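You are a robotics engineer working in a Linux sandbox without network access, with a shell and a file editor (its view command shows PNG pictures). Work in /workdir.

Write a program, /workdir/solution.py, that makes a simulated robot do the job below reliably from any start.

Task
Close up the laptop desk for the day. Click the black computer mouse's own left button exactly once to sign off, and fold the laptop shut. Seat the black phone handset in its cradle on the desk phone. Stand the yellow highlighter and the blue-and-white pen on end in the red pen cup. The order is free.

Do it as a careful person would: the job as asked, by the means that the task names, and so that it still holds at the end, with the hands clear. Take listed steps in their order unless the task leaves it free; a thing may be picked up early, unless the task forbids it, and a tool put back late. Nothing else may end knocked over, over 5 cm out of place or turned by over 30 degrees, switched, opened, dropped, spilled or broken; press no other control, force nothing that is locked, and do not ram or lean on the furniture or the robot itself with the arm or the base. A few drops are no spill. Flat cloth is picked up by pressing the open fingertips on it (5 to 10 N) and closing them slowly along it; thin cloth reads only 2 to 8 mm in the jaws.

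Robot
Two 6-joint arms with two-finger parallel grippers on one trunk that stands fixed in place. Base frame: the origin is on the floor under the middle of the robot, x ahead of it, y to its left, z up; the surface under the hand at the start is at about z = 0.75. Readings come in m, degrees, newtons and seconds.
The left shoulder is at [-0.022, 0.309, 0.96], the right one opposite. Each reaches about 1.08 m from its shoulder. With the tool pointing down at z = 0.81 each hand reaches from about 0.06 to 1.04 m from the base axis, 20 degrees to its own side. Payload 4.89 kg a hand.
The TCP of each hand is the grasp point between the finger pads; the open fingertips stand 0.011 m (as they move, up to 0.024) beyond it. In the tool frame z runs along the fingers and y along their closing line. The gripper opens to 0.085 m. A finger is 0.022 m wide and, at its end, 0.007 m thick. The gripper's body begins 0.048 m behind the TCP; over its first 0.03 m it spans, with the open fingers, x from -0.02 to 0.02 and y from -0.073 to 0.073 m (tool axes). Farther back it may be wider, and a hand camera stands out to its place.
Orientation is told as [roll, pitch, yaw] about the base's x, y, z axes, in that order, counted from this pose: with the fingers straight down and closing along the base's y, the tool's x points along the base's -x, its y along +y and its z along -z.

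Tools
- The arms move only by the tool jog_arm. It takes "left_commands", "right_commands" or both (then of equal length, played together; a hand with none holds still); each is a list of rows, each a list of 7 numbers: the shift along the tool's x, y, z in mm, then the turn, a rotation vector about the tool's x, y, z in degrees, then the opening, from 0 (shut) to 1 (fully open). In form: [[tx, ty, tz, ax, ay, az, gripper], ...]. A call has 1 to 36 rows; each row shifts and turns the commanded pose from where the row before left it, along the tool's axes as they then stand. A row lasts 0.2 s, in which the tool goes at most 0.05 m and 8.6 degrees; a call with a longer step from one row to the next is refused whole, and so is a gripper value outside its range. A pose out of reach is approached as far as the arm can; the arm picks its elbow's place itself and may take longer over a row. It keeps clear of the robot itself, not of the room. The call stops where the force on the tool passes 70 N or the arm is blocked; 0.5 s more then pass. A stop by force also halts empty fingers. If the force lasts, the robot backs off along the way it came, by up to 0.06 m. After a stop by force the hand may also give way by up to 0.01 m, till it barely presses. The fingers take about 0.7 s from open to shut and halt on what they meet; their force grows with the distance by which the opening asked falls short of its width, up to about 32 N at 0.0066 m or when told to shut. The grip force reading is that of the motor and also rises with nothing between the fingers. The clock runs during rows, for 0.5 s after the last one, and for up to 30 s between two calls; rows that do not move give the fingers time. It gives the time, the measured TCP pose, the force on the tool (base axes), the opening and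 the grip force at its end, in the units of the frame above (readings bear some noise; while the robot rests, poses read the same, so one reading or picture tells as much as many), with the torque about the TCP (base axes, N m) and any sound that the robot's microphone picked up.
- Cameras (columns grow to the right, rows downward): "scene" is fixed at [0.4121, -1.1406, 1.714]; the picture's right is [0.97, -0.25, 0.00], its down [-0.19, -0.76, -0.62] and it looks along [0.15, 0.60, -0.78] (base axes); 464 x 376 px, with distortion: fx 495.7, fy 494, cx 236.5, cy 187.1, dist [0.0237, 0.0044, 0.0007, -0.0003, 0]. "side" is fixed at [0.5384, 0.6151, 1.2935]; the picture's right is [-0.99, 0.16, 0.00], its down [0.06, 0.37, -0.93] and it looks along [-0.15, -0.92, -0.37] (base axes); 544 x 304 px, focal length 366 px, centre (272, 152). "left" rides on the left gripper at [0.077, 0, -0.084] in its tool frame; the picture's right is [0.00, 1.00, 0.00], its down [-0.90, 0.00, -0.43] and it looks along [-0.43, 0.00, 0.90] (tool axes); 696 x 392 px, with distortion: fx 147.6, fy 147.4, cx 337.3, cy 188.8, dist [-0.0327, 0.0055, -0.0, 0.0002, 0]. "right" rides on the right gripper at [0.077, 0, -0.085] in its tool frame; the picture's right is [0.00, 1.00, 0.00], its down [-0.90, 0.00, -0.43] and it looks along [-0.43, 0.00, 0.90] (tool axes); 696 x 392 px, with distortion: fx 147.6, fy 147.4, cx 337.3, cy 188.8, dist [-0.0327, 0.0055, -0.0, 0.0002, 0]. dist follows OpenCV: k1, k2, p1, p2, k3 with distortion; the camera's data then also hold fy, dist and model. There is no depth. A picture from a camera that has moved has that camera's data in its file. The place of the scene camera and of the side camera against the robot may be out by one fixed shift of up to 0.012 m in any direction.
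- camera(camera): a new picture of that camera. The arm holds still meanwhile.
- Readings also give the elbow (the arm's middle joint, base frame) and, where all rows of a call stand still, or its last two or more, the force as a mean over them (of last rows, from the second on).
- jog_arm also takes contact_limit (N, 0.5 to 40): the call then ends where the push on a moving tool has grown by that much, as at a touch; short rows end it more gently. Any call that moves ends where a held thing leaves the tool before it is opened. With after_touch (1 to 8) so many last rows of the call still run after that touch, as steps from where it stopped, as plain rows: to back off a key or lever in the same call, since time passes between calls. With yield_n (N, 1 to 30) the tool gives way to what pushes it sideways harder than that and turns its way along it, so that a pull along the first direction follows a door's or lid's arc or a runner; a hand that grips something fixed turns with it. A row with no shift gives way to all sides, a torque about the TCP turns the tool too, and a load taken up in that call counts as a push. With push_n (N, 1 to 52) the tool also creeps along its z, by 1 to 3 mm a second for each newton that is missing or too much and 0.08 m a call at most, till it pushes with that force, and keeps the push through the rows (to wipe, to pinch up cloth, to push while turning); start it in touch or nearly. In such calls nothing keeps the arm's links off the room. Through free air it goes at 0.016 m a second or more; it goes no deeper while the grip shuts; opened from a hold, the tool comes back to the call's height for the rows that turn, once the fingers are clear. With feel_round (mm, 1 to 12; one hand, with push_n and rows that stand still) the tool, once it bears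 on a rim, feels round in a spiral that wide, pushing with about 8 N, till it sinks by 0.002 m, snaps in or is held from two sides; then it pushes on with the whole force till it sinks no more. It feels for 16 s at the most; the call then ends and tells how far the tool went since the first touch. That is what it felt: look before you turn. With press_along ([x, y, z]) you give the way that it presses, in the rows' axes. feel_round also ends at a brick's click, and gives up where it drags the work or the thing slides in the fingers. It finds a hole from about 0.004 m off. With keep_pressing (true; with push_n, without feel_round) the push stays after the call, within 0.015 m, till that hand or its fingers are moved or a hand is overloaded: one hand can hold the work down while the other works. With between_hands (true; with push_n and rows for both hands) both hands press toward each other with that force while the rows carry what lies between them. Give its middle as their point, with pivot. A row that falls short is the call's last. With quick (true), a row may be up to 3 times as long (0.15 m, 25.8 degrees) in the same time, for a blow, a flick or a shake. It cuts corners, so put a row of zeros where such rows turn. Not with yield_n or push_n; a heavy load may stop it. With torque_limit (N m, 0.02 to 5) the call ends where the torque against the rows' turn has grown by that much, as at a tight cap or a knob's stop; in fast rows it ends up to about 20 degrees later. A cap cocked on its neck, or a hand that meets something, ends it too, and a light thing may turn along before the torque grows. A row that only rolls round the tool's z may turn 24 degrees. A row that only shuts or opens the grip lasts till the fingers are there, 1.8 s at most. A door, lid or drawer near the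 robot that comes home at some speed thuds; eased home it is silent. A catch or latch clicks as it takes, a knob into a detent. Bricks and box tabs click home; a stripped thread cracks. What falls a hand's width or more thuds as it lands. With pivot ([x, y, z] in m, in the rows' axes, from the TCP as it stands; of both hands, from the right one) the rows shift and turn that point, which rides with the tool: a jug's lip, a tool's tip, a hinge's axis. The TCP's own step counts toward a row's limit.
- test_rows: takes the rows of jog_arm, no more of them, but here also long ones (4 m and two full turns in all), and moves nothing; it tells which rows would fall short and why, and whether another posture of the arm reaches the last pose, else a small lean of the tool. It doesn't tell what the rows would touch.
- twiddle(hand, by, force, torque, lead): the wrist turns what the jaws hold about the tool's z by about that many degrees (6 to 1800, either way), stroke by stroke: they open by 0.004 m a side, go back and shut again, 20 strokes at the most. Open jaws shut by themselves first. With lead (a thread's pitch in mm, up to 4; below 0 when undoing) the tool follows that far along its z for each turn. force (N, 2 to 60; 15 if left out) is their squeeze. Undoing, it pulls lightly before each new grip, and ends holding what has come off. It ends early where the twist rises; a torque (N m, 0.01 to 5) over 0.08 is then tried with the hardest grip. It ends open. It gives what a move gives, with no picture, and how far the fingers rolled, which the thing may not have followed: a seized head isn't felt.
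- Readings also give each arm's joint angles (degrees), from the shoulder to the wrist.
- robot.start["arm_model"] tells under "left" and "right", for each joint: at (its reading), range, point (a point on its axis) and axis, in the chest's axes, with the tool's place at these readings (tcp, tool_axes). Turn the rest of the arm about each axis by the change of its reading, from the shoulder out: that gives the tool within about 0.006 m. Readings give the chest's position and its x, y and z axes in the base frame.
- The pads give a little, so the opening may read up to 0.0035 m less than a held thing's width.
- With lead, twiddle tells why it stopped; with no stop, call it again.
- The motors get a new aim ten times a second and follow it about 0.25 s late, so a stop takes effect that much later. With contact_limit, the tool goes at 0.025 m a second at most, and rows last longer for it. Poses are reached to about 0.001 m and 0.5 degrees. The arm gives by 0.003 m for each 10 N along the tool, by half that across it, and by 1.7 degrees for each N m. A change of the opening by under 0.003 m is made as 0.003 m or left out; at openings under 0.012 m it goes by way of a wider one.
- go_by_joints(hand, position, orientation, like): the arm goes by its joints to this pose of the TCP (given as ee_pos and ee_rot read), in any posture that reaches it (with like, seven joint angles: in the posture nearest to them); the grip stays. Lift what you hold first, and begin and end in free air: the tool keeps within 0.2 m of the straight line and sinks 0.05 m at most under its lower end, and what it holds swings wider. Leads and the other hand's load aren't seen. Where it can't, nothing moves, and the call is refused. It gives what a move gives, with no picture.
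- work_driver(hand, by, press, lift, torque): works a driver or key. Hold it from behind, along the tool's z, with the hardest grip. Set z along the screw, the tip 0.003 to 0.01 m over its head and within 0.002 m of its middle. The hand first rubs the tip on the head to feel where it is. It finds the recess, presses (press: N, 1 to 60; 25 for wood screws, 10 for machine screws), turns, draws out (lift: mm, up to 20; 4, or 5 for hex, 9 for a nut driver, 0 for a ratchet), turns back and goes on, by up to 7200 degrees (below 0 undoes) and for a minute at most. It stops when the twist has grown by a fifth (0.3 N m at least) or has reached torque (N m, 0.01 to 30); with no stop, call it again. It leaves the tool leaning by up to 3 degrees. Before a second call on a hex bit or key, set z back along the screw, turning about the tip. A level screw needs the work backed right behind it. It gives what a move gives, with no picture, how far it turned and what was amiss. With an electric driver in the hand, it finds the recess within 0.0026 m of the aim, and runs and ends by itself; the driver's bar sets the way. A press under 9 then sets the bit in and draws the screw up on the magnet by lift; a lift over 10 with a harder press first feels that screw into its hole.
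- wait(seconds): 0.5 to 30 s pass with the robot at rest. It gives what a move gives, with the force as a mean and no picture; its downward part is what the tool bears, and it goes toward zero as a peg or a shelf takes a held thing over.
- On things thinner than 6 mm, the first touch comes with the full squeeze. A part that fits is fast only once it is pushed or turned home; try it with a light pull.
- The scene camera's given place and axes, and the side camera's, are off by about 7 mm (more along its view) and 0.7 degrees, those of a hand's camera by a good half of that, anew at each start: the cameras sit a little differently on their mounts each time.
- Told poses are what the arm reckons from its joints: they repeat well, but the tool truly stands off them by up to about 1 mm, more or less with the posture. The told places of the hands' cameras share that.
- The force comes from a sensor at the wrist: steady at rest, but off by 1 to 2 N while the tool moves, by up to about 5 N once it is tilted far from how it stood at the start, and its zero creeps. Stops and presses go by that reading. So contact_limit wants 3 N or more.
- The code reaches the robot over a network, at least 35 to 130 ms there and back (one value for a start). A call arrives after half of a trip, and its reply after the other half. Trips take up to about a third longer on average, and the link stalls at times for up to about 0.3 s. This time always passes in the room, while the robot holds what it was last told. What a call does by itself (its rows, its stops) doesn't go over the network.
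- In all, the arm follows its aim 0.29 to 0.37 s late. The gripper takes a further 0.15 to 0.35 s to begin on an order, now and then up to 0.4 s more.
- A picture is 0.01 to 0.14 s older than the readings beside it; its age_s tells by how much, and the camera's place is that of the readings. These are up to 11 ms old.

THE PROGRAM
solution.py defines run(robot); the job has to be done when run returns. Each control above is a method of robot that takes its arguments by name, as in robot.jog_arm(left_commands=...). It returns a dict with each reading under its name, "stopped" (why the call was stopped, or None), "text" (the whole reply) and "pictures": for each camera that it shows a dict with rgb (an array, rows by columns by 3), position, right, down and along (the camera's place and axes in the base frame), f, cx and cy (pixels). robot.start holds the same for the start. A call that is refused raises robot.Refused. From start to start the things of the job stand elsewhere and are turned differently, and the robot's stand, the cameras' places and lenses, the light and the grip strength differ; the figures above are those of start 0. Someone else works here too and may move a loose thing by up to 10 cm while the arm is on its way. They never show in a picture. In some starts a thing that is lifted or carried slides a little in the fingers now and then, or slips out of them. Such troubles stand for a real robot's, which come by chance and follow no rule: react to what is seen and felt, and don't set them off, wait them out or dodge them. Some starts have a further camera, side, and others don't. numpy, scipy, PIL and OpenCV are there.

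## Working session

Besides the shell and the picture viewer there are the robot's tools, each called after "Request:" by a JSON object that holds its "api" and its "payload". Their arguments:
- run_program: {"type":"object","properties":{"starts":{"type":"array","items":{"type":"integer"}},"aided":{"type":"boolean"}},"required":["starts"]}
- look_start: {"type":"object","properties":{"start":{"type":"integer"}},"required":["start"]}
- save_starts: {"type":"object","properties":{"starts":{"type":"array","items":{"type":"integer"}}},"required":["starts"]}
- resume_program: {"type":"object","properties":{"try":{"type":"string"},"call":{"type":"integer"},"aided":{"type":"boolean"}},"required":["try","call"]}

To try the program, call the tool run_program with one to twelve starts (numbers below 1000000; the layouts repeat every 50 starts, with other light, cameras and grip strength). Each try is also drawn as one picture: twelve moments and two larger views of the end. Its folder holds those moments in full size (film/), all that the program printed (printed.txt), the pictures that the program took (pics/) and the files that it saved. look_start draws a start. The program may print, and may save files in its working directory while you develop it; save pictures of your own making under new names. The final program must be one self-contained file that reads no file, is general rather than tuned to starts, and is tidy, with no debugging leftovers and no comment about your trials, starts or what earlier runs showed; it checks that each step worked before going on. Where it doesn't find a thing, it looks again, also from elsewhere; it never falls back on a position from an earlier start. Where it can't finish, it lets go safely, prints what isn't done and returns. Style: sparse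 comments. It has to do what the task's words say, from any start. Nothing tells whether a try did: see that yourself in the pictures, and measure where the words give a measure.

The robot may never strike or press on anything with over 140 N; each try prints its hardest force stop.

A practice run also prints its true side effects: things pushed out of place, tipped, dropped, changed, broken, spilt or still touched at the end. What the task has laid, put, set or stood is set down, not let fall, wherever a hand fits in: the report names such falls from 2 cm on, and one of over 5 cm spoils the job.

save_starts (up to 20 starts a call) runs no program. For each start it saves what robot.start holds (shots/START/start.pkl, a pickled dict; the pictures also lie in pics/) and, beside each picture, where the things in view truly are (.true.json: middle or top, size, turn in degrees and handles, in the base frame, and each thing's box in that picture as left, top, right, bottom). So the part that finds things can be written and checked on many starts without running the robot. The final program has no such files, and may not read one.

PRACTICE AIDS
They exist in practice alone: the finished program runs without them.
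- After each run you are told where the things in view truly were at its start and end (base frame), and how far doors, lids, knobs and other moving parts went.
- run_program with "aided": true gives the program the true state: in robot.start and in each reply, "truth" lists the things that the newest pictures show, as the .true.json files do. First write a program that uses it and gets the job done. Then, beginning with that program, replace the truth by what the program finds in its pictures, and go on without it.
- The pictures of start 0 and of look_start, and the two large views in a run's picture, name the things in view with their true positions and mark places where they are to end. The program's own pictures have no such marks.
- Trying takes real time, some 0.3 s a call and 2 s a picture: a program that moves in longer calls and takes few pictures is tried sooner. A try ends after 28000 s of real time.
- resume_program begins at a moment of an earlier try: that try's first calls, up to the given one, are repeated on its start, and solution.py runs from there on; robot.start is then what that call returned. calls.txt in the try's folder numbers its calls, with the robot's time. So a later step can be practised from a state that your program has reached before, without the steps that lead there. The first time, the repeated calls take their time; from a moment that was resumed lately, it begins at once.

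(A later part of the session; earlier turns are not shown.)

View /workdir/v/a.png

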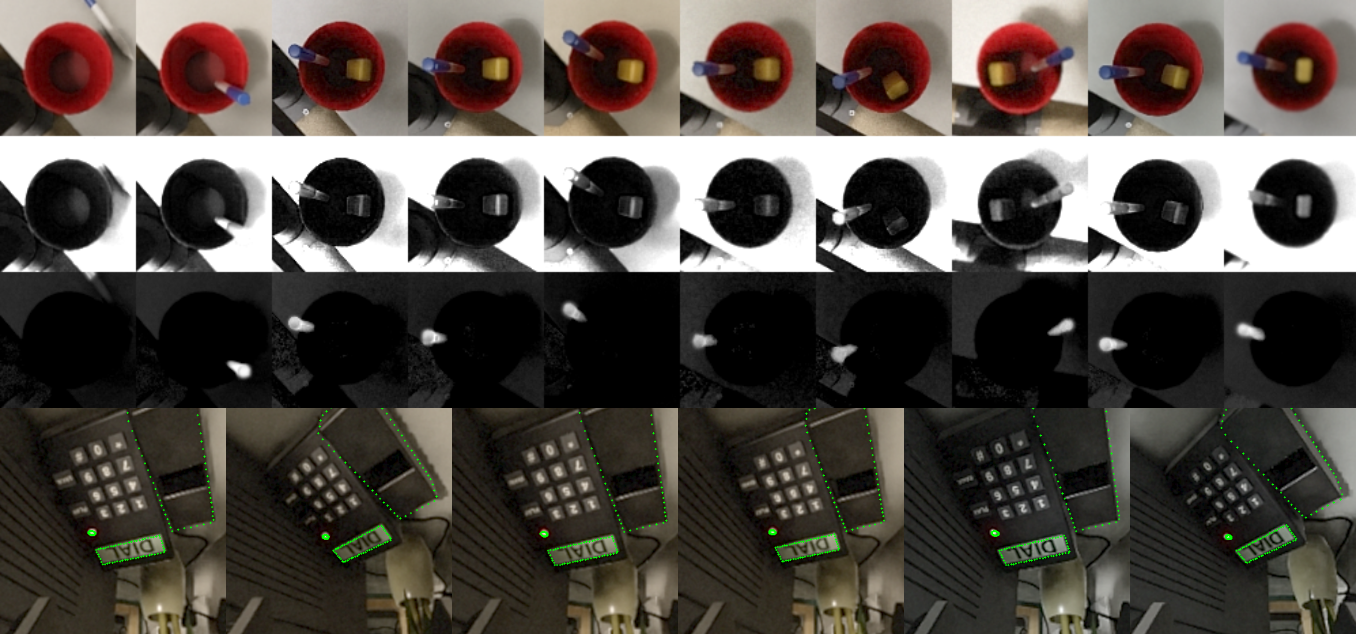

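```bash
cd /workdir && wc -l src/*.py && cat src/desk.py
```

```text
  309 src/core.py
   78 src/debug.py
  299 src/desk.py
   48 src/fake_eye.py
  436 src/job.py
   21 src/probe.py
  134 src/view.py
  127 src/vision.py
 1452 total


# ---------------------------------------------------------------- the things

# One way that a thing can look: its coloured parts, the support that proves it, and its own frame above the desk.
Look = namedtuple("Look", "parts least rest", defaults=[np.eye(4)])
Sighting = namedtuple("Sighting", "margin frame look")


class Thing:
    """Sights are the heading, the angle from the vertical and the distance of each close look at its aim point."""

    def __init__(self, name, looks, yaws, sights, aim=(0, 0, 0), boxes=(), step=0.004):
        self.name, self.looks, self.yaws, self.step = name, looks, yaws, step
        self.sights, self.aim, self.boxes = sights, aim, boxes

    def solids(self, T):
        return [Box(T, low, high) for low, high in self.boxes]


class PenCup(Thing):
    def solids(self, T):
        return [Cup(T[:3, 3])]


class Stick(Thing):
    """A long thing. Its frame has z along it toward its head and y across its wider side."""

    def __init__(self, name, looks, yaws, sights, size, slack=0):
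        self.half, self.slack = np.array(size) / 2, slack
        super().__init__(name, looks, yaws, sights, boxes=[(-self.half, self.half)])

    def load(self, grasp):
        """The room that it takes in the hand, with slack for sliding in the fingers."""
        return balls(np.linalg.inv(grasp), self.half + self.slack * UP, min(self.half[0], 0.007))


FLAT, ON_EDGE = np.c_[UP, -Y, X], np.c_[Y, UP, X]
POCKET_FLOOR, POCKET_RIM = 0.012, 0.042
LID_LENGTH, LID_BACK, HINGE = 0.215, 0.005, np.array([0.109, 0, 0.024])
LID = block((-LID_LENGTH, -0.175, 0), (0, 0.175, LID_BACK))
DOME = rings(*((0.014 + 0.0187 * np.sin(a), 0.0536 * np.cos(a), 0.0307 * np.cos(a)) for a in np.linspace(-0.7, 1.3, 7)))
PAD = np.vstack([rings((0.003, 0.04, 0.04)) + (x, y, 0) for x in (-0.05, 0.05) for y in (-0.07, 0.07)])
DISPLAY = np.array([(x, y, z) for x, z in ((0.0395, 0.0792), (0.0626, 0.0891)) for y in (-0.1285, -0.0385)])
HANDSET_HEAD = block((-0.0117, -0.0216, 0.1), (0.0117, 0.0216, 0.148), 0.007)
SIGNAL_LIGHT = rings((0.0703, 0.0043, 0.0043)) + (0.0159, -0.1216, 0)

PHONE = Thing("phone",
              [Look([(block((-0.0862, -0.03, 0), (0.0805, 0.0301, POCKET_RIM)), "dark"), (DISPLAY, "pale"),
                     (SIGNAL_LIGHT, "pale")], 0.52)],
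              range(-90, 91, 5), [(-50, 40, 0.27), (-90, 40, 0.3)], (0, -0.05, 0.05),
              [((-0.088, -0.03, 0), (0.08, 0.03, POCKET_RIM))]
              + [((x, -0.14, 0), (0.08, -0.032, z)) for x, z in ((-0.088, 0.055), (-0.04, 0.075), (0.01, 0.092))])
LAPTOP = Thing("laptop", [Look([(block((-0.106, -0.174, 0), (0.111, 0.174, top)), "dark")], 0.5) for top in (0.013, 0.028)],
               range(-30, 31, 3), [(-60, 35, 0.38), (20, 30, 0.38)], (0, 0, 0.02),
               [((-0.11, -0.175, 0), (0.115, 0.175, 0.018))])
MAT = Thing("mat", [Look([(PAD, "dark")], 0.6)], range(-90, 90, 5), [(-80, 20, 0.3), (30, 20, 0.3)])
MOUSE = Thing("mouse", [Look([(DOME, "on mat", "off mat")], 0.2)],
              range(-80, 90, 10), [(-80, 20, 0.19), (30, 20, 0.19), (140, 20, 0.19)], (0, 0, 0.023),
              [((-0.053, -0.031, 0), (0.053, 0.031, 0.041))], 0.0025)
CUP = PenCup("cup", [Look([(rings((0, 0.031, 0.031), (0.1035, 0.0426, 0.0426)), "red")], 0.5)],
             [0], [(-150, 0, 0.2)], (0, 0, Cup.RIM - DESK))
STANDING = Look([(block((-0.0117, -0.0216, -0.002), (0.0117, 0.0216, 0.148), 0.007), "dark")], 0.45, pose(p=0.075 * UP))
HANDSET = Stick("handset",
                [STANDING,
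                 Look([(block((-0.074, -0.0216, 0), (0.074, 0.0216, 0.0245), 0.007), "dark")], 0.6, pose(FLAT, 0.013 * UP)),
                 Look([(block((-0.074, -0.0117, 0), (0.074, 0.0117, 0.0445), 0.007), "dark")], 0.6, pose(ON_EDGE, 0.023 * UP))],
                range(0, 180, 10), [(-140, 25, 0.26), (-60, 25, 0.26), (-15, 0, 0.26), (30, 25, 0.26)],
                (0.026, 0.046, 0.15), 0.025)
HIGHLIGHTER = Stick("highlighter",
                    [Look([(block((-0.0107, -side, 0), (0.0395, side, 2 * up - 0.0015)), "yellow"),
                           (block((-0.04, -side, 0), (-0.0107, side, 2 * up - 0.0015)), "dark")], 0.42, pose(R, up * UP))
                     for R, side, up in ((FLAT, 0.012, 0.008), (ON_EDGE, 0.008, 0.012))],
                    range(0, 360, 12), [(0, 10, 0.22)], (0.016, 0.024, 0.081))
PEN = Stick("pen",
            [Look([(block((0.0238, -0.0048, 0.004), (0.07, 0.0048, 0.006)), "blue"),
                   (block((-0.059, -0.004, 0.004), (0.0238, 0.004, 0.006)), "pale")], 0.6, pose(FLAT, 0.0048 * UP))],
            range(0, 360, 5), [(0, 10, 0.22)], (0.0095, 0.0095, 0.14))


def furniture(phone):
    """What stands round the work, placed from the desk phone."""
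    copier = phone @ placed(-0.185, -0.141, 0, 0)
    desk = copier @ placed(0, 0, 0, 50)
    return [Box(copier, (0, -0.39, 0), (0.36, 0, 0.275)), Box(copier, (0.003, -0.39, 0), (0.36, -0.007, 0.288)),
            Box(copier, (-0.025, -0.33, 0), (0, -0.06, 0.12)), Box(copier, (-0.043, -0.365, 0.2), (0, -0.02, 0.265)),
            Box(copier, (0.012, -0.39, 0.27), (0.35, -0.053, 0.34)),  # paper stack
            Box(desk, (0.365, -1, 0), (1, 2, 1)), Box(desk, (0.22, -1, 0.56), (1, 2, 1)),  # wall and shelf
            Box(desk, (-0.02, 0.09, 0.565), (0.4, 0.165, 0.7)),  # lamp
            Box(desk, (0.21, -0.4, 0), (0.4, -0.125, 0.44)),  # plant and its leaves
            Box(desk, (0.208, -0.2, 0.25), (0.4, -0.069, 0.37)), Box(desk, (0.228, -0.2, 0.165), (0.4, -0.074, 0.25)),
            Box(desk @ placed(-0.037, 0.393, 0, 17), (0, 0, 0), (0.155, 0.45, 0.025)),  # keyboard
            Box(desk @ placed(-0.24, -0.035, 0, 35), (-0.08, -0.02, 0), (0.08, 0.02, 0.06)),  # stapler
            Box(desk, (0.12, 0.44, 0), (0.34, 0.72, 0.035))]  # cables


def lid_frame(laptop, angle):
    """Origin on the hinge, -x along the lid, z out of its back."""
    return laptop @ pose(turn(Y, angle), HINGE)


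def split_at_mat(views, mat):
    """The black mouse shows by its sheen on the mat and by its darkness beside it."""
    for view in views:
        inside = view.covered(apply(mat, PAD), -3) & np.isfinite(view.layers["log"])
        log, share = (cv2.GaussianBlur(np.float32(np.where(inside, a, 0)), (0, 0), 4) for a in (view.layers["log"], 1))
        view.layers["on mat"] = np.where(inside, 3 + (view.layers["log"] - log / (share + 1e-6)) / 0.13, np.nan)
        view.layers["off mat"] = np.where(view.covered(apply(mat, PAD), 2), np.nan, view.layers["dark"])


def apart(A, B):
    return norm(A[:2, 3] - B[:2, 3])


# ---------------------------------------------------------------- keeping track

WORK_AREA = (0.2, -1.0), (1.05, 0.2)
TOUR = ((0.45, -0.56, 0, 0), (0.55, -0.52, -15, 35), (0.52, -0.46, -85, 25), (0.58, -0.42, -140, 20),
        (0.44, -0.28, -140, 25), (0.46, -0.12, 0, 0), (0.48, -0.3, 70, 25))
TOUR_HEIGHT, CAMERA = 1.04, np.array([0.077, 0, -0.084])
SWINGS = (0, 20, -20, 40, -40, 70, -70, 110, -110, 150, -150)


class Desk:
    """Finds things with the hand's camera and tells the arm where they are."""

    def __init__(self, robot, arm):
        self.robot, self.arm = robot, arm
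        self.mount, self.lid_angle, self.tours = np.eye(4), None, 0
        self.seen, self.misses, self.doubts, self.cup_holds = {}, Counter(), {}, {}

    def __getitem__(self, thing):
        return self.seen[thing].frame @ self.seen[thing].look.rest

    def look(self):
        self.arm.jog([[0] * 6])
        return View(self.robot.camera(camera="right")["pictures"]["right"], self.arm.pose, self.arm.width, self.mount)

    def tour(self):
        """Pictures of the whole desk, from other sides each time."""
        self.arm.open_if_empty()
        swing = SWINGS[self.tours % 3]
        self.tours += 1
        stops = (pose(pointing(heading + swing, tilt), (x, y, TOUR_HEIGHT)) for x, y, heading, tilt in TOUR)
        views = [self.look() for stop in stops if self.arm.reach(stop, 0.02)]
        if not views:
            raise Setback("there is no room to look round")
        return views

    def in_sight(self, eye, target):
        ray = np.linspace(eye, (eye + target) / 2, 8)
        return all(shape.distance(ray).min() > 0.025 for shape in self.arm.obstacles["furniture"])

    def close_views(self, target, sights, swing=0):
        self.arm.open_if_empty()
        views = []
        for heading, zenith, distance in sights:
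            for more, farther in sorted(product(SWINGS, (0, 0.04, 0.09)), key=lambda way: abs(way[0]) + 800 * way[1]):
                R, ray = (pointing(heading + swing + more, tilt) for tilt in (zenith - 10, zenith))
                eye = target - (distance + farther) * ray[:, 2]
                if self.in_sight(eye, target) and self.arm.reach(pose(R, eye - R @ CAMERA), 0.02):
                    views.append(self.look())
                    break
        if not views:
            raise Setback("there is no room for a close look")
        return views

    def survey(self):
        views = self.tour()
        self.mount = find_mount(views)
        for view in views:
            view.mount = self.mount
        for thing in (PHONE, LAPTOP, MAT, MOUSE, CUP, HANDSET, HIGHLIGHTER, PEN):
            if thing is not MOUSE or MAT in self.seen:
                best = self.sightings(thing, views)[0]
                if best.margin > (0 if thing in (PHONE, MAT) else -0.12):
                    self.note(thing, best, views)
            if PHONE not in self.seen:
                raise Setback("the desk phone is not in sight")

    def prepare(self, thing, views):
        if thing is MOUSE:
            split_at_mat(views, fit(views, MAT.looks[0].parts, self[MAT]))
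        return views

    def vacant(self, thing, point):
        """Whether nothing else that is known takes up this point."""
        others = [shape for name, group in self.arm.obstacles.items() if name != thing.name for shape in group]
        return not isinstance(thing, Stick) or min(shape.distance(point) for shape in others) > 0

    def candidates(self, thing, look, views, grid):
        if thing in self.seen and self.seen[thing].look is look:
            yield self.seen[thing].frame
        searches = [search(views, look.parts, grid, thing.yaws)]
        if look is STANDING:
            searches.append(search_post(views, grid))
        for frames in searches:
            yield from islice((T for T in frames if self.vacant(thing, (T @ look.rest)[:3, 3])), 12)

    def sightings(self, thing, views, near=None):
        """The likeliest places of a thing, best first; a positive margin proves one."""
        self.prepare(thing, views)
        near = self[MAT] if near is None and thing is MOUSE else near
        grid = Grid(*(WORK_AREA if near is None else near[:2, 3] + [[-0.17], [0.17]]), thing.step)
        rough, found = [], []
        for look in thing.looks:
            for T in self.candidates(thing, look, views, grid):
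                T = fit(views, look.parts, T, reaches=(4, 2))
                rough.append(Sighting(support(views, look.parts, T) - look.least, T, look))
        for _, T, look in sorted(rough, key=lambda s: -s.margin)[:6]:
            T = fit(views, look.parts, T)
            found.append(Sighting(support(views, look.parts, T) - look.least, T, look))
        found.sort(key=lambda s: -s.margin)
        return [s for i, s in enumerate(found) if all(apart(s.frame, better.frame) > 0.04 for better in found[:i])]

    def note(self, thing, sighting, views):
        if thing is PHONE and (PHONE not in self.seen or apart(self[PHONE], sighting.frame) < 0.02):
            self.arm.obstacles["furniture"] = furniture(sighting.frame)
        self.seen[thing] = sighting
        T = self[thing]
        self.arm.obstacles[thing.name] = thing.solids(T)
        if thing is LAPTOP:
            self.lid_angle = max(range(0, 130), key=lambda angle: support(views, [(LID, "dark")], lid_frame(T, angle)))
            self.arm.obstacles["lid"] = [Box(lid_frame(T, self.lid_angle), (-0.22, -0.175, -0.006), (0, 0.175, 0.006))]
        if thing is CUP:
            self.arm.obstacles["cup contents"] = [Box(T @ frame, -half, half) for frame, half in self.cup_holds.values()]

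    def expect(self, stick, T):
        """Notes where the hand has put a stick."""
        look = min(stick.looks, key=lambda look: abs(look.rest[2, 3] + DESK - T[2, 3]))
        self.note(stick, Sighting(0, placed(*T[:2, 3], DESK, bearing(T[:3, :3] @ look.rest[0, :3])), look), [])

    def guesses(self, thing):
        if thing in self.seen:
            yield self[thing]
        for _, T, look in [s for s in self.sightings(thing, self.tour()) if s.margin > -0.2][:3]:
            yield T @ look.rest

    def find(self, thing):
        """Measures a thing from close by; where it is gone, looks over the whole desk for it."""
        for guess in self.guesses(thing):
            for _ in range(3):
                views = self.close_views(apply(guess, thing.aim), thing.sights, SWINGS[self.misses[thing] % 5])
                best, *others = self.sightings(thing, views, guess)
                proven = best.margin > max([0] + [other.margin + 0.08 for other in others])
                aimed, guess = guess, best.frame @ best.look.rest
                if proven and apart(aimed, guess) < 0.03:
                    self.note(thing, best, views)
                    return guess
                self.misses[thing] += not proven
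                if best.margin < -0.1:
                    break
        raise Setback("the %s is not in sight" % thing.name)

    def confirm(self, thing):
        """A last look before the hand closes in. A place that was doubted and then found again stands."""
        views, (_, T, look) = self.prepare(thing, [self.look()]), self.seen[thing]
        parts = [(apply(lid_frame(np.eye(4), self.lid_angle), LID), "dark")] if thing is LAPTOP else look.parts
        now = fit(views, parts, T)
        if support(views, parts, now) < 0.4 or apart(now, T) > 0.008:
            if thing not in self.doubts or apart(self.doubts[thing], T) > 0.005:
                self.doubts[thing] = T
                raise Setback("the %s has moved" % thing.name)

    def glimpse(self, thing):
        """Where a thing stands now, seen from where the hand is; if it is gone, the hand goes to look and comes back."""
        arm, views, (_, T, look) = self.arm, [self.look()], self.seen[thing]
        best = self.sightings(thing, views, T)[0]
        if best.margin > 0 and apart(best.frame, T) > 0.006:
            self.note(thing, best, views)
        elif best.margin <= 0 and support(views, look.parts, T) < 0:
            here, opening = arm.pose, arm.opening
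            arm.rise(0.06)
            self.find(thing)
            arm.opening = opening
            arm.reach(here)
        return self[thing]

    def in_cup(self, stick):
        """Looks straight into the cup and notes the room that is taken there; true if the stick is among it."""
        cup, view = self.find(CUP), self.look()
        self.cup_holds = {}
        for inmate, reach in ((HIGHLIGHTER, 0.039), (PEN, 0.055)):
            top = Cup.FLOOR - DESK + 2 * inmate.half[2]
            points = Grid((-reach, -reach), (reach, reach), 0.002).at(top - 0.01)
            coloured = view.sample(inmate.looks[0].parts[0][1], apply(cup, points)) > 0.5
            spots = points[coloured & (norm(points[..., :2], axis=2) < reach), :2]
            if len(spots) > 10:
                middle, size, yaw = cv2.minAreaRect(np.float32([(0, 0), *spots]))
                self.cup_holds[inmate] = placed(*middle, top / 2, yaw), np.r_[size, top] / 2
        self.note(CUP, self.seen[CUP], [view])
        return stick in self.cup_holds and self.sightings(stick, [view], cup)[0].margin < 0

    def in_cradle(self):
        """Whether the handset's head shows where it is when the handset stands in the pocket."""
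        seated, parts = self[PHONE] @ pose(p=POCKET_FLOOR * UP), [(HANDSET_HEAD, "dark")]
        views = self.close_views(apply(seated, 0.08 * UP), [(-20, 50, 0.27)])
        now = fit(views, parts, seated)
        return support(views, parts, now) > 0.48 and apart(now, seated) < 0.012
```

```bash
cd /workdir && cat src/job.py
```

```text
# ---------------------------------------------------------------- grasps

HOVER, JAW_PLAY = 0.06 * UP, 0.024
# Tilts of the fingers, and how far from the head they take hold. The highlighter is shorter than the cup is deep.
HEAD_GRASPS = {HIGHLIGHTER: ((60, 50), [0.014]), PEN: ((40, 30, 20, 10), [0.024]),
               HANDSET: ((45, 35, 25, 15), (0.055, 0.04))}

# The tool's pose in the stick's frame, and the width between the jaws.
Grasp = namedtuple("Grasp", "tool width")


def lying(T):
    return abs(T[2, 2]) < 0.7


def side_grasps(stick, T, tilts, depths, ends=(1,), rolls=(180,)):
    """Takes a lying stick from the side of one end, with a corner of the pads down at the desk."""
    for end, roll, tilt, depth in product(ends, rolls, tilts, depths):
        along = -end * T[:3, 2]
        width, height = (2 * abs(axis @ T[:3, :3]) @ stick.half for axis in (np.cross(UP, along), UP))
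        R = pointing(bearing(along), tilt, roll)
        corner = T[:3, 3] - along * (stick.half[2] - depth) + (0.001 - height / 2) * UP
        tcp = corner - R @ (0.011 * np.cos(np.radians(roll)), 0, fingertip(width))
        if (tcp + R @ CAMERA)[2] > DESK + 0.03:
            yield Grasp(np.linalg.inv(T) @ pose(R, tcp), width)


def head_grasps(stick, T):
    return side_grasps(stick, T, *HEAD_GRASPS[stick])


def top_grasp(heading, tilt, roll=0):
    """Takes the standing handset near its head."""
    R = pointing(heading, tilt, roll)
    width = 2 * abs(R[:, 1]) @ HANDSET.half
    return Grasp(pose(R, (HANDSET.half[2] - 0.025) * UP - R @ (0, 0, fingertip(width) - 0.017)), width)


def on_end(stick, grasp, foot, heading, lean=0, toward=0):
    """The tool pose that stands a held stick on foot, with the fingers pointing along the heading."""
    up = grasp.tool[2, :3]
    ahead = UP - up[2] * up
    ahead /= norm(ahead)
    R = turn(level(toward + 90), lean) @ turn(UP, heading) @ np.array([ahead, np.cross(up, ahead), up])
    return pose(R, foot - R @ apply(np.linalg.inv(grasp.tool), -stick.half[2] * UP))


def leaning(foot, side, back):
    R = turn(X, -side) @ turn(Y, -back)
    return pose(R, foot + HANDSET.half[2] * R[:, 2])


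def best_first(options):
    return sorted(options, key=lambda option: -option[0])


# ---------------------------------------------------------------- the job

ATTEMPTS = 6
PARKED = pose(pointing(0), (0.42, 0.48, 1.2))
BUTTON = np.array([0.043, 0.019, 0.034])  # where the shut fingertips meet the mouse, in its frame
BESIDE_POCKET, OVER_RIM, OVER_CUP = -0.03, 0.008, 0.125
# Ways to stand in the cup: the side, counted from the fingers' heading, how far out the foot is, and the lean.
STANCES = {HIGHLIGHTER: [(0, 0.004, 14), (0, 0.01, 14)] + [(side, 0.012, 14) for side in (60, -60, 110, -110)],
           PEN: [(side, 0.019, 6) for side in range(0, 360, 45)]}
BACKED_OFF = pose(p=-0.05 * UP)
PECKS = ((0, 0), (0.004, 0), (-0.004, 0), (0, 0.004), (0, -0.004), (0.008, 0), (-0.008, 0),
         (0.004, 0.004), (-0.004, 0.004), (-0.004, -0.004), (0.004, -0.004))


class Job:
    def __init__(self, robot):
        self.robot, self.arm = robot, Arm(robot)
        self.desk = Desk(robot, self.arm)
        self.held = self.taken_from = None
        self.handset_foot, self.tried = np.zeros(3), set()

    # ------------------------------------------------------------ carrying

    def approach_room(self, stick, T, grasp):
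        goal = T @ grasp.tool
        return self.arm.path_clearance(line(goal, shifted(goal, HOVER)), opening=grasp.width + JAW_PLAY,
                                       ignore=(stick.name, "desk"))

    def can_carry(self, stick, T, grasp, goal):
        lifted = shifted(T @ grasp.tool, HOVER)
        return (self.arm.route(lifted, opening=grasp.width + JAW_PLAY) is not None and self.arm.route(
            goal, lifted, opening=grasp.width, load=stick.load(grasp.tool), ignore=(stick.name,)) is not None)

    def pick(self, stick, T, grasp):
        """Takes the stick at T and lifts it; gives the grasp as it came out."""
        arm, goal = self.arm, T @ grasp.tool
        arm.opening = grasp.width + JAW_PLAY
        if lying(T):
            for height in (0.115 * UP, HOVER):
                if CUP in self.desk.seen and arm.reach(shifted(goal, height)):
                    self.desk.glimpse(CUP)
        arm.travel(shifted(goal, HOVER))
        self.desk.confirm(stick)
        if self.approach_room(stick, T, grasp) < 0.003:
            raise Setback("something has come in the way of the hand")
        ready = shifted(goal, 0.006 * lying(T) * UP)
        if not arm.move(ready, 0.005, contact_limit=5):
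            raise Setback("the fingers met something beside the " + stick.name)
        arm.settle(ready)
        if lying(T):
            arm.lower(0.012, 3)
            arm.ease(0.0007 - goal[2, 2] * (fingertip(grasp.width) - fingertip(arm.opening)))
        self.held, self.taken_from, arm.load_width = stick, arm.pose, grasp.width
        arm.grip(0)
        if not 2 * stick.half[0] - 0.004 < arm.width < grasp.width + 0.01:
            raise Setback("the fingers missed the " + stick.name)
        grasp = Grasp(np.linalg.inv(T) @ arm.pose, arm.width)
        arm.load, arm.load_width = stick.load(grasp.tool), arm.width
        del arm.obstacles[stick.name]
        arm.move(shifted(arm.pose, HOVER))
        return grasp

    def let_go(self, gap, away):
        arm = self.arm
        self.held, arm.load = None, NO_LOAD
        arm.grip(arm.load_width + gap)
        arm.move(shifted(arm.pose, away), 0.01)

    def set_down(self, place):
        arm = self.arm
        arm.travel(shifted(place, HOVER))
        if arm.move(shifted(place, 0.02 * UP), 0.005, contact_limit=4):
            arm.lower(0.03, 3)
        arm.ease()
        self.let_go(0.016, HOVER)

    def free_spot(self, stick):
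        """The point of the desk before the arm that has most room round it, and room for the hand above it."""
        points = Grid((0.4, -0.75), (0.65, -0.3), 0.01).at(DESK + 0.005).reshape(-1, 3)
        shapes = [s for name, group in self.arm.obstacles.items() if name not in ("desk", stick.name) for s in group]
        rooms = [np.minimum(shape.distance(points), shape.distance(points + 0.22 * UP) - 0.12) for shape in shapes]
        return points[np.min(rooms, 0).argmax()] - 0.005 * UP

    def move_aside(self, stick, T, grasps, places_for):
        """Sets a stick down where the hand has most room, preferring earlier grasps; gives its new pose or None."""
        arm, options = self.arm, []
        for rank, grasp in enumerate(grasps):
            room, places = self.approach_room(stick, T, grasp), places_for(grasp)
            if room > 0.004:
                rooms = np.minimum(arm.clearance(places, grasp.width + JAW_PLAY, ignore=(stick.name, "desk")), 0.03)
                scores = min(room, 0.02) + rooms - 0.00005 * arm.swing(T @ grasp.tool, places) - 0.0003 * rank
                options += [(score, grasp, place) for score, place, far in zip(scores, places, rooms) if far > 0.008]
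        for _, grasp, place in best_first(options)[:20]:
            if self.can_carry(stick, T, grasp, shifted(place, HOVER)):
                goal = place @ np.linalg.inv(grasp.tool)
                self.set_down(goal @ self.pick(stick, T, grasp).tool)
                self.desk.expect(stick, goal)
                return goal

    def lay_aside(self, stick, T):
        """Lays a cornered stick on a free spot, turned so that the hand can get at its head; gives its new pose."""
        middle = self.free_spot(stick) + (T[2, 3] - DESK) * UP
        goals = [pose(turn(UP, yaw) @ T[:3, :3], middle) for yaw in range(0, 360, 30)]
        goals.sort(key=lambda goal: -self.approach_room(stick, goal, next(head_grasps(stick, goal))))
        grasps = side_grasps(stick, T, (0, 15, 30, 45), (stick.half[2], 0.02, 0.008), (1, -1), (180, 0))
        moved = self.move_aside(stick, T, grasps, lambda grasp: [goal @ grasp.tool for goal in goals[:3]])
        if moved is None:
            raise Setback("there is no room to take the " + stick.name)
        return moved

    def recover(self):
        """Leaves the hand empty and clear of the desk."""
        arm = self.arm
        if self.held is HANDSET:
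            self.handset_foot = arm.pose[:3, 3]
        try:
            if len(arm.load):
                arm.rise(min(0.05, max(TOUR_HEIGHT - arm.pose[2, 3], 0)))
                self.set_down(self.taken_from)
        except Setback:
            if len(arm.load):
                arm.load = NO_LOAD
                arm.lower(arm.pose[2, 3] - DESK, 3, 0.005)
        if self.held:
            self.let_go(0.012, HOVER)
        elif arm.pose[2, 3] < TOUR_HEIGHT - 0.1:
            arm.move(shifted(arm.pose, HOVER))

    # ------------------------------------------------------------ handset

    def cradle_way(self, grasp):
        """A score and the tool's poses beside, over and in the pocket. Leaning clears the copier and the plant."""
        ways = list(product((4, 6, 8, 10), (0, 2, 4), (0, 0.005, 0.01), (0, 2, 4)))
        stops = []
        for side, back, drop, more in ways:
            foot = POCKET_FLOOR + drop + 0.0003 * side
            offset = np.tan(np.radians((back, -side, 0))) * (POCKET_RIM - foot) / 2
            stops.append([leaning((BESIDE_POCKET, 0, POCKET_RIM + 0.0003 * side), side, 0),
                          leaning((0, 0, POCKET_RIM + OVER_RIM), side, back + more), leaning(offset + foot * UP, side, back)])
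        stops = self.desk[PHONE] @ np.array(stops) @ grasp.tool
        rooms = self.arm.clearance(stops.reshape(-1, 4, 4), 0.062, NO_LOAD, ("handset",)).reshape(-1, 3).min(1)
        scores = np.interp(rooms, (0, 0.005, 0.012), (0, 0.015, 0.022)) - np.array(ways) @ (0.001, 0.001, 0.6, 0.0005)
        scores[rooms < 0.001] = -1
        return scores.max(), stops[scores.argmax()]

    def cradle_grasp(self, T):
        """A pose of the standing handset and a grasp that leads from there to the cradle, or None."""
        options = []
        for tilt in range(12, 27, 2):
            grasp = top_grasp(0, tilt)
            score, (beside, _, seat) = self.cradle_way(grasp)
            for H in (T, T @ pose(turn(UP, 180))):
                room = self.approach_room(HANDSET, H, grasp)
                if room > 0.008 and score > -1:
                    swing = self.arm.swing(H @ grasp.tool, [seat])[0]
                    options.append((score + 0.5 * min(room, 0.025) - 0.00002 * swing, H, grasp, beside))
        for _, H, grasp, beside in best_first(options):
            if self.can_carry(HANDSET, H, grasp, beside @ BACKED_OFF):
                return H, grasp

    def restand_handset(self, T):
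        """Stands a fallen or cornered handset on a free spot; its head is the end that fell farther."""
        spot = self.free_spot(HANDSET)
        if T[:2, 2] @ (T[:3, 3] - self.handset_foot)[:2] < -0.001:
            T = T @ pose(turn(X, 180))
        grasps = head_grasps(HANDSET, T) if lying(T) else (
            top_grasp(heading, tilt, roll) for tilt, heading, roll in product((10, 25, 40, 55), range(0, 360, 90), (0, 180)))
        moved = self.move_aside(HANDSET, T, grasps, lambda g: [on_end(HANDSET, g, spot, yaw) for yaw in range(0, 360, 30)])
        if moved is None and not lying(T):
            raise Setback("there is no room to take the handset")
        self.handset_foot = apply(self.lay_aside(HANDSET, T) if moved is None else moved, -HANDSET.half[2] * UP)

    def lower_into_cradle(self, grasp):
        arm, phone = self.arm, self.desk[PHONE]
        score, (beside, entry, seat) = self.cradle_way(grasp)
        if score == -1 or abs(grasp.width - 2 * HANDSET.half[1]) > 0.004:
            raise Setback("the handset sits badly in the fingers")
        arm.travel(beside @ BACKED_OFF)
        # A touch on the cradle's top tells how far the handset has slid in the fingers.
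        if arm.move(beside, 0.003, contact_limit=4) and not arm.lower(0.01, 4):
            raise Setback("the cradle was not felt")
        slide = max(arm.pose[2, 3] - beside[2, 3], 0)
        for u, v in PECKS:
            offset = phone[:3, :3] @ (u, v, slide)
            arm.rise(entry[2, 3] + slide - arm.pose[2, 3])
            arm.settle(shifted(entry, offset))
            if arm.move(shifted(seat, offset), 0.0015, contact_limit=4):
                arm.lower(0.003, 4)
            if arm.pose[2, 3] < entry[2, 3] + slide - OVER_RIM - 0.014:
                arm.ease()
                self.let_go(0.016, 0.055 * UP - 0.02 * phone[:3, 0])
                arm.obstacles["handset"] = HANDSET.solids(phone @ leaning(POCKET_FLOOR * UP, 0, 0))
                return
        raise Setback("the handset does not go into the pocket")

    def seat_handset(self):
        desk = self.desk
        if HANDSET in self.tried and desk.in_cradle():
            return
        desk.find(PHONE)
        T, plan = desk.find(HANDSET), None
        if not lying(T):
            self.handset_foot, plan = T[:3, 3], self.cradle_grasp(T)
        if not plan:
            self.restand_handset(T)
            raise Setback("the handset had to be put on a free spot first")
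        grasp = self.pick(HANDSET, *plan)
        self.tried.add(HANDSET)
        self.lower_into_cradle(grasp)
        if not desk.in_cradle():
            raise Setback("the handset does not stand in its cradle")

    # ------------------------------------------------------------ mouse

    def click_mouse(self):
        arm, desk = self.arm, self.desk
        if MAT not in desk.seen:
            desk.find(MAT)
        mouse = desk.find(MOUSE)
        arm.opening = 0
        presses = [mouse @ pose(pointing(heading), BUTTON + fingertip(0) * UP) for heading in (0, 180)]
        press = next((T for T in presses if arm.reach(shifted(T, 0.03 * UP))), None)
        if press is None:
            raise Setback("there is no room over the mouse")
        desk.confirm(MOUSE)
        clicks, limit = arm.clicks, 6 if MOUSE in self.tried else 4
        self.tried.add(MOUSE)
        if arm.move(shifted(press, 0.008 * UP), 0.005, contact_limit=4) and arm.clicks == clicks:
            arm.settle(shifted(press, 0.008 * UP))
            arm.jog([[0, 0, 1.5, 0, 0, 0]] * 12 + [[0, 0, -10, 0, 0, 0]] * 3, contact_limit=limit, after_touch=3)
        arm.move(shifted(press, 0.05 * UP))
        if arm.clicks == clicks:
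            raise Setback("the mouse did not click")

    # ------------------------------------------------------------ laptop

    def lid_stroke(self, offset, tilt, roll):
        """The side of the shut fingers bears on the lid's edge, which holds the base down; then their tips take over."""
        laptop, start = self.desk[LAPTOP], self.desk.lid_angle + 10
        R, lap, path = pointing(bearing(laptop[:3, 0]), tilt, roll), 0.018, []
        underside = -0.011 * np.sign(R[2, 0])
        for angle in np.linspace(start, 0, int(start / 1.5) + 2):
            by_edge = angle > 90 - tilt
            spot = apply(lid_frame(laptop, angle), (lap * (not by_edge) - LID_LENGTH, offset, LID_BACK))
            path.append(pose(R, spot - R @ (underside, 0, fingertip(0) - lap * by_edge)))

    def close_laptop(self):
        arm, desk = self.arm, self.desk
        desk.find(LAPTOP)
        arm.opening, options = 0, []
        for offset, tilt, roll in product(np.linspace(-0.12, 0.12, 9), (50, 40, 25), (0, 180)):
            path = self.lid_stroke(offset, tilt, roll)
            room = arm.path_clearance(path[::3], ignore=("lid", "laptop"))
            if room > 0.008:
                options.append((min(room, 0.03) - 0.08 * abs(offset) + 0.001 * tilt, path))
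        for _, path in best_first(options)[:6]:
            if arm.reach(shifted(path[0], 0.025 * UP)):
                break
        else:
            raise Setback("there is no room to fold the lid")
        desk.confirm(LAPTOP)
        if not arm.move(path[0], 0.005, contact_limit=8):
            raise Setback("the fingers met something behind the lid")
        arm.follow(path, contact_limit=40)
        for _ in range(3):
            gap = arm.pose[2, 3] - path[-1][2, 3]
            if gap > 0.02 or arm.force[2] > 45 or (arm.lower(0.008, 7) and gap < 0.003):
                break
        gap = arm.pose[2, 3] - path[-1][2, 3]
        arm.move(shifted(arm.pose, 0.05 * UP - 0.04 * path[-1][:3, 2]))
        desk.find(LAPTOP)
        if gap > 0.004 or desk.lid_angle > 8:
            raise Setback("the lid is still open")

    # ------------------------------------------------------------ pens

    def cup_places(self, stick, grasp):
        """Scores, tool poses and heights over the floor at which the held stick can be let go in the cup."""
        arm, floor = self.arm, np.r_[self.desk[CUP][:2, 3], Cup.FLOOR + stick.half[0] / 4]
        places = [on_end(stick, grasp, floor + out * level(heading + side), heading, lean, heading + side)
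                  for heading, (side, out, lean) in product(range(0, 360, 15), STANCES[stick])]
        drops = np.array([0, 0.003, 0.006, 0.009, 0.012, 0.03, 0.06, OVER_CUP])
        poses = [shifted(T, drop * UP) for T in places for drop in drops]
        opening, load, wall = grasp.width + 0.008, stick.load(grasp.tool), Cup(floor, hollow=True)
        tight = arm.clearance(poses, opening, load, ("cup", "desk", stick.name), [wall]).reshape(len(places), -1)
        wide = arm.clearance(poses, opening, NO_LOAD, ("cup", "cup contents", stick.name)).reshape(len(places), -1).min(1)
        for T, rooms, far in zip(places, tight, wide):
            rooms = np.minimum.accumulate(rooms[::-1])[::-1]
            fits = np.nonzero(rooms[:5] > 0.002)[0]
            if len(fits) and far > 0.012:
                drop = drops[fits[0]]
                yield min(far, 0.03) - 1.5 * drop + 2 * min(rooms[fits[0]], 0.006), shifted(T, drop * UP), drop

    def cup_grasp(self, stick, T):
        """A grasp that leads from T to the cup, or None."""
        options = []
        for grasp in head_grasps(stick, T):
            room = self.approach_room(stick, T, grasp)
            places = list(self.cup_places(stick, grasp)) if room > 0.006 else []
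            swings = self.arm.swing(T @ grasp.tool, [place for _, place, _ in places])
            options += [(score + min(room, 0.025) - 0.0001 * swing, grasp, place, drop)
                        for (score, place, drop), swing in zip(places, swings)]
        for _, grasp, place, drop in best_first(options)[:20]:
            if self.can_carry(stick, T, grasp, shifted(place, (OVER_CUP - drop) * UP)):
                return grasp

    def hover_over_cup(self, stick, grasp):
        arm = self.arm
        options = [(score - 0.0001 * arm.swing(arm.pose, [place])[0], place, drop)
                   for score, place, drop in self.cup_places(stick, grasp)]
        for _, place, drop in best_first(options)[:12]:
            if arm.reach(shifted(place, (OVER_CUP - drop) * UP)):
                return place, drop
        raise Setback("there is no room over the cup")

    def lower_into_cup(self, stick, grasp):
        arm, desk = self.arm, self.desk
        for _ in range(4):
            cup = desk[CUP]
            place, drop = self.hover_over_cup(stick, grasp)
            if apart(desk.glimpse(CUP), cup) > 0.001:
                continue
            over, standing = shifted(place, (OVER_CUP - drop) * UP), place @ np.linalg.inv(grasp.tool)
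            arm.settle(over)
            if arm.move(shifted(place, 0.015 * UP), 0.005, contact_limit=3):
                arm.lower(0.015 if drop else 0.017, 3)
            if arm.pose[2, 3] < place[2, 3] + 0.018 - drop:
                self.let_go(0.008, 0.05 * UP - 0.02 * place[:3, 2])
                arm.obstacles["cup contents"] += stick.solids(standing)
                return
            arm.move(over)
            arm.obstacles["cup contents"].append(Box(standing, -stick.half, stick.half * (1, 1, 0)))
        raise Setback("the %s does not go into the cup" % stick.name)

    def stand_in_cup(self, stick):
        desk = self.desk
        if desk.in_cup(stick):
            return
        T = desk.find(stick)
        desk.glimpse(CUP)
        grasp = self.cup_grasp(stick, T)
        if not grasp:
            self.lay_aside(stick, T)
            raise Setback("the %s had to be laid on a free spot first" % stick.name)
        self.lower_into_cup(stick, self.pick(stick, T, grasp))
        if not desk.in_cup(stick):
            raise Setback("the %s does not stand in the cup" % stick.name)

    # ------------------------------------------------------------ all of it

    def attempt(self, step):
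        for _ in range(ATTEMPTS):
            try:
                step()
                return True
            except (Setback, self.robot.Refused) as trouble:
                print("Setback:", trouble)
                self.recover()
        return False

    def start(self):
        self.arm.follow(line(self.arm.pose_of("left"), PARKED, 0.04), hand="left")
        self.desk.survey()

    def run(self):
        """What fails is tried again at the end, and the cup is then looked into once more."""
        steps = {"seat the handset": self.seat_handset, "click the mouse": self.click_mouse,
                 "shut the laptop": self.close_laptop}
        pens = {"stand the %s in the cup" % stick.name: partial(self.stand_in_cup, stick) for stick in (HIGHLIGHTER, PEN)}
        left = {**steps, **pens}
        for _ in range(2 if self.attempt(self.start) else 0):
            left = {name: step for name, step in {**left, **pens}.items() if not self.attempt(step)}
        print("Not done: " + ", ".join(left) if left else "All done.")


def run(robot):
    Job(robot).run()
```

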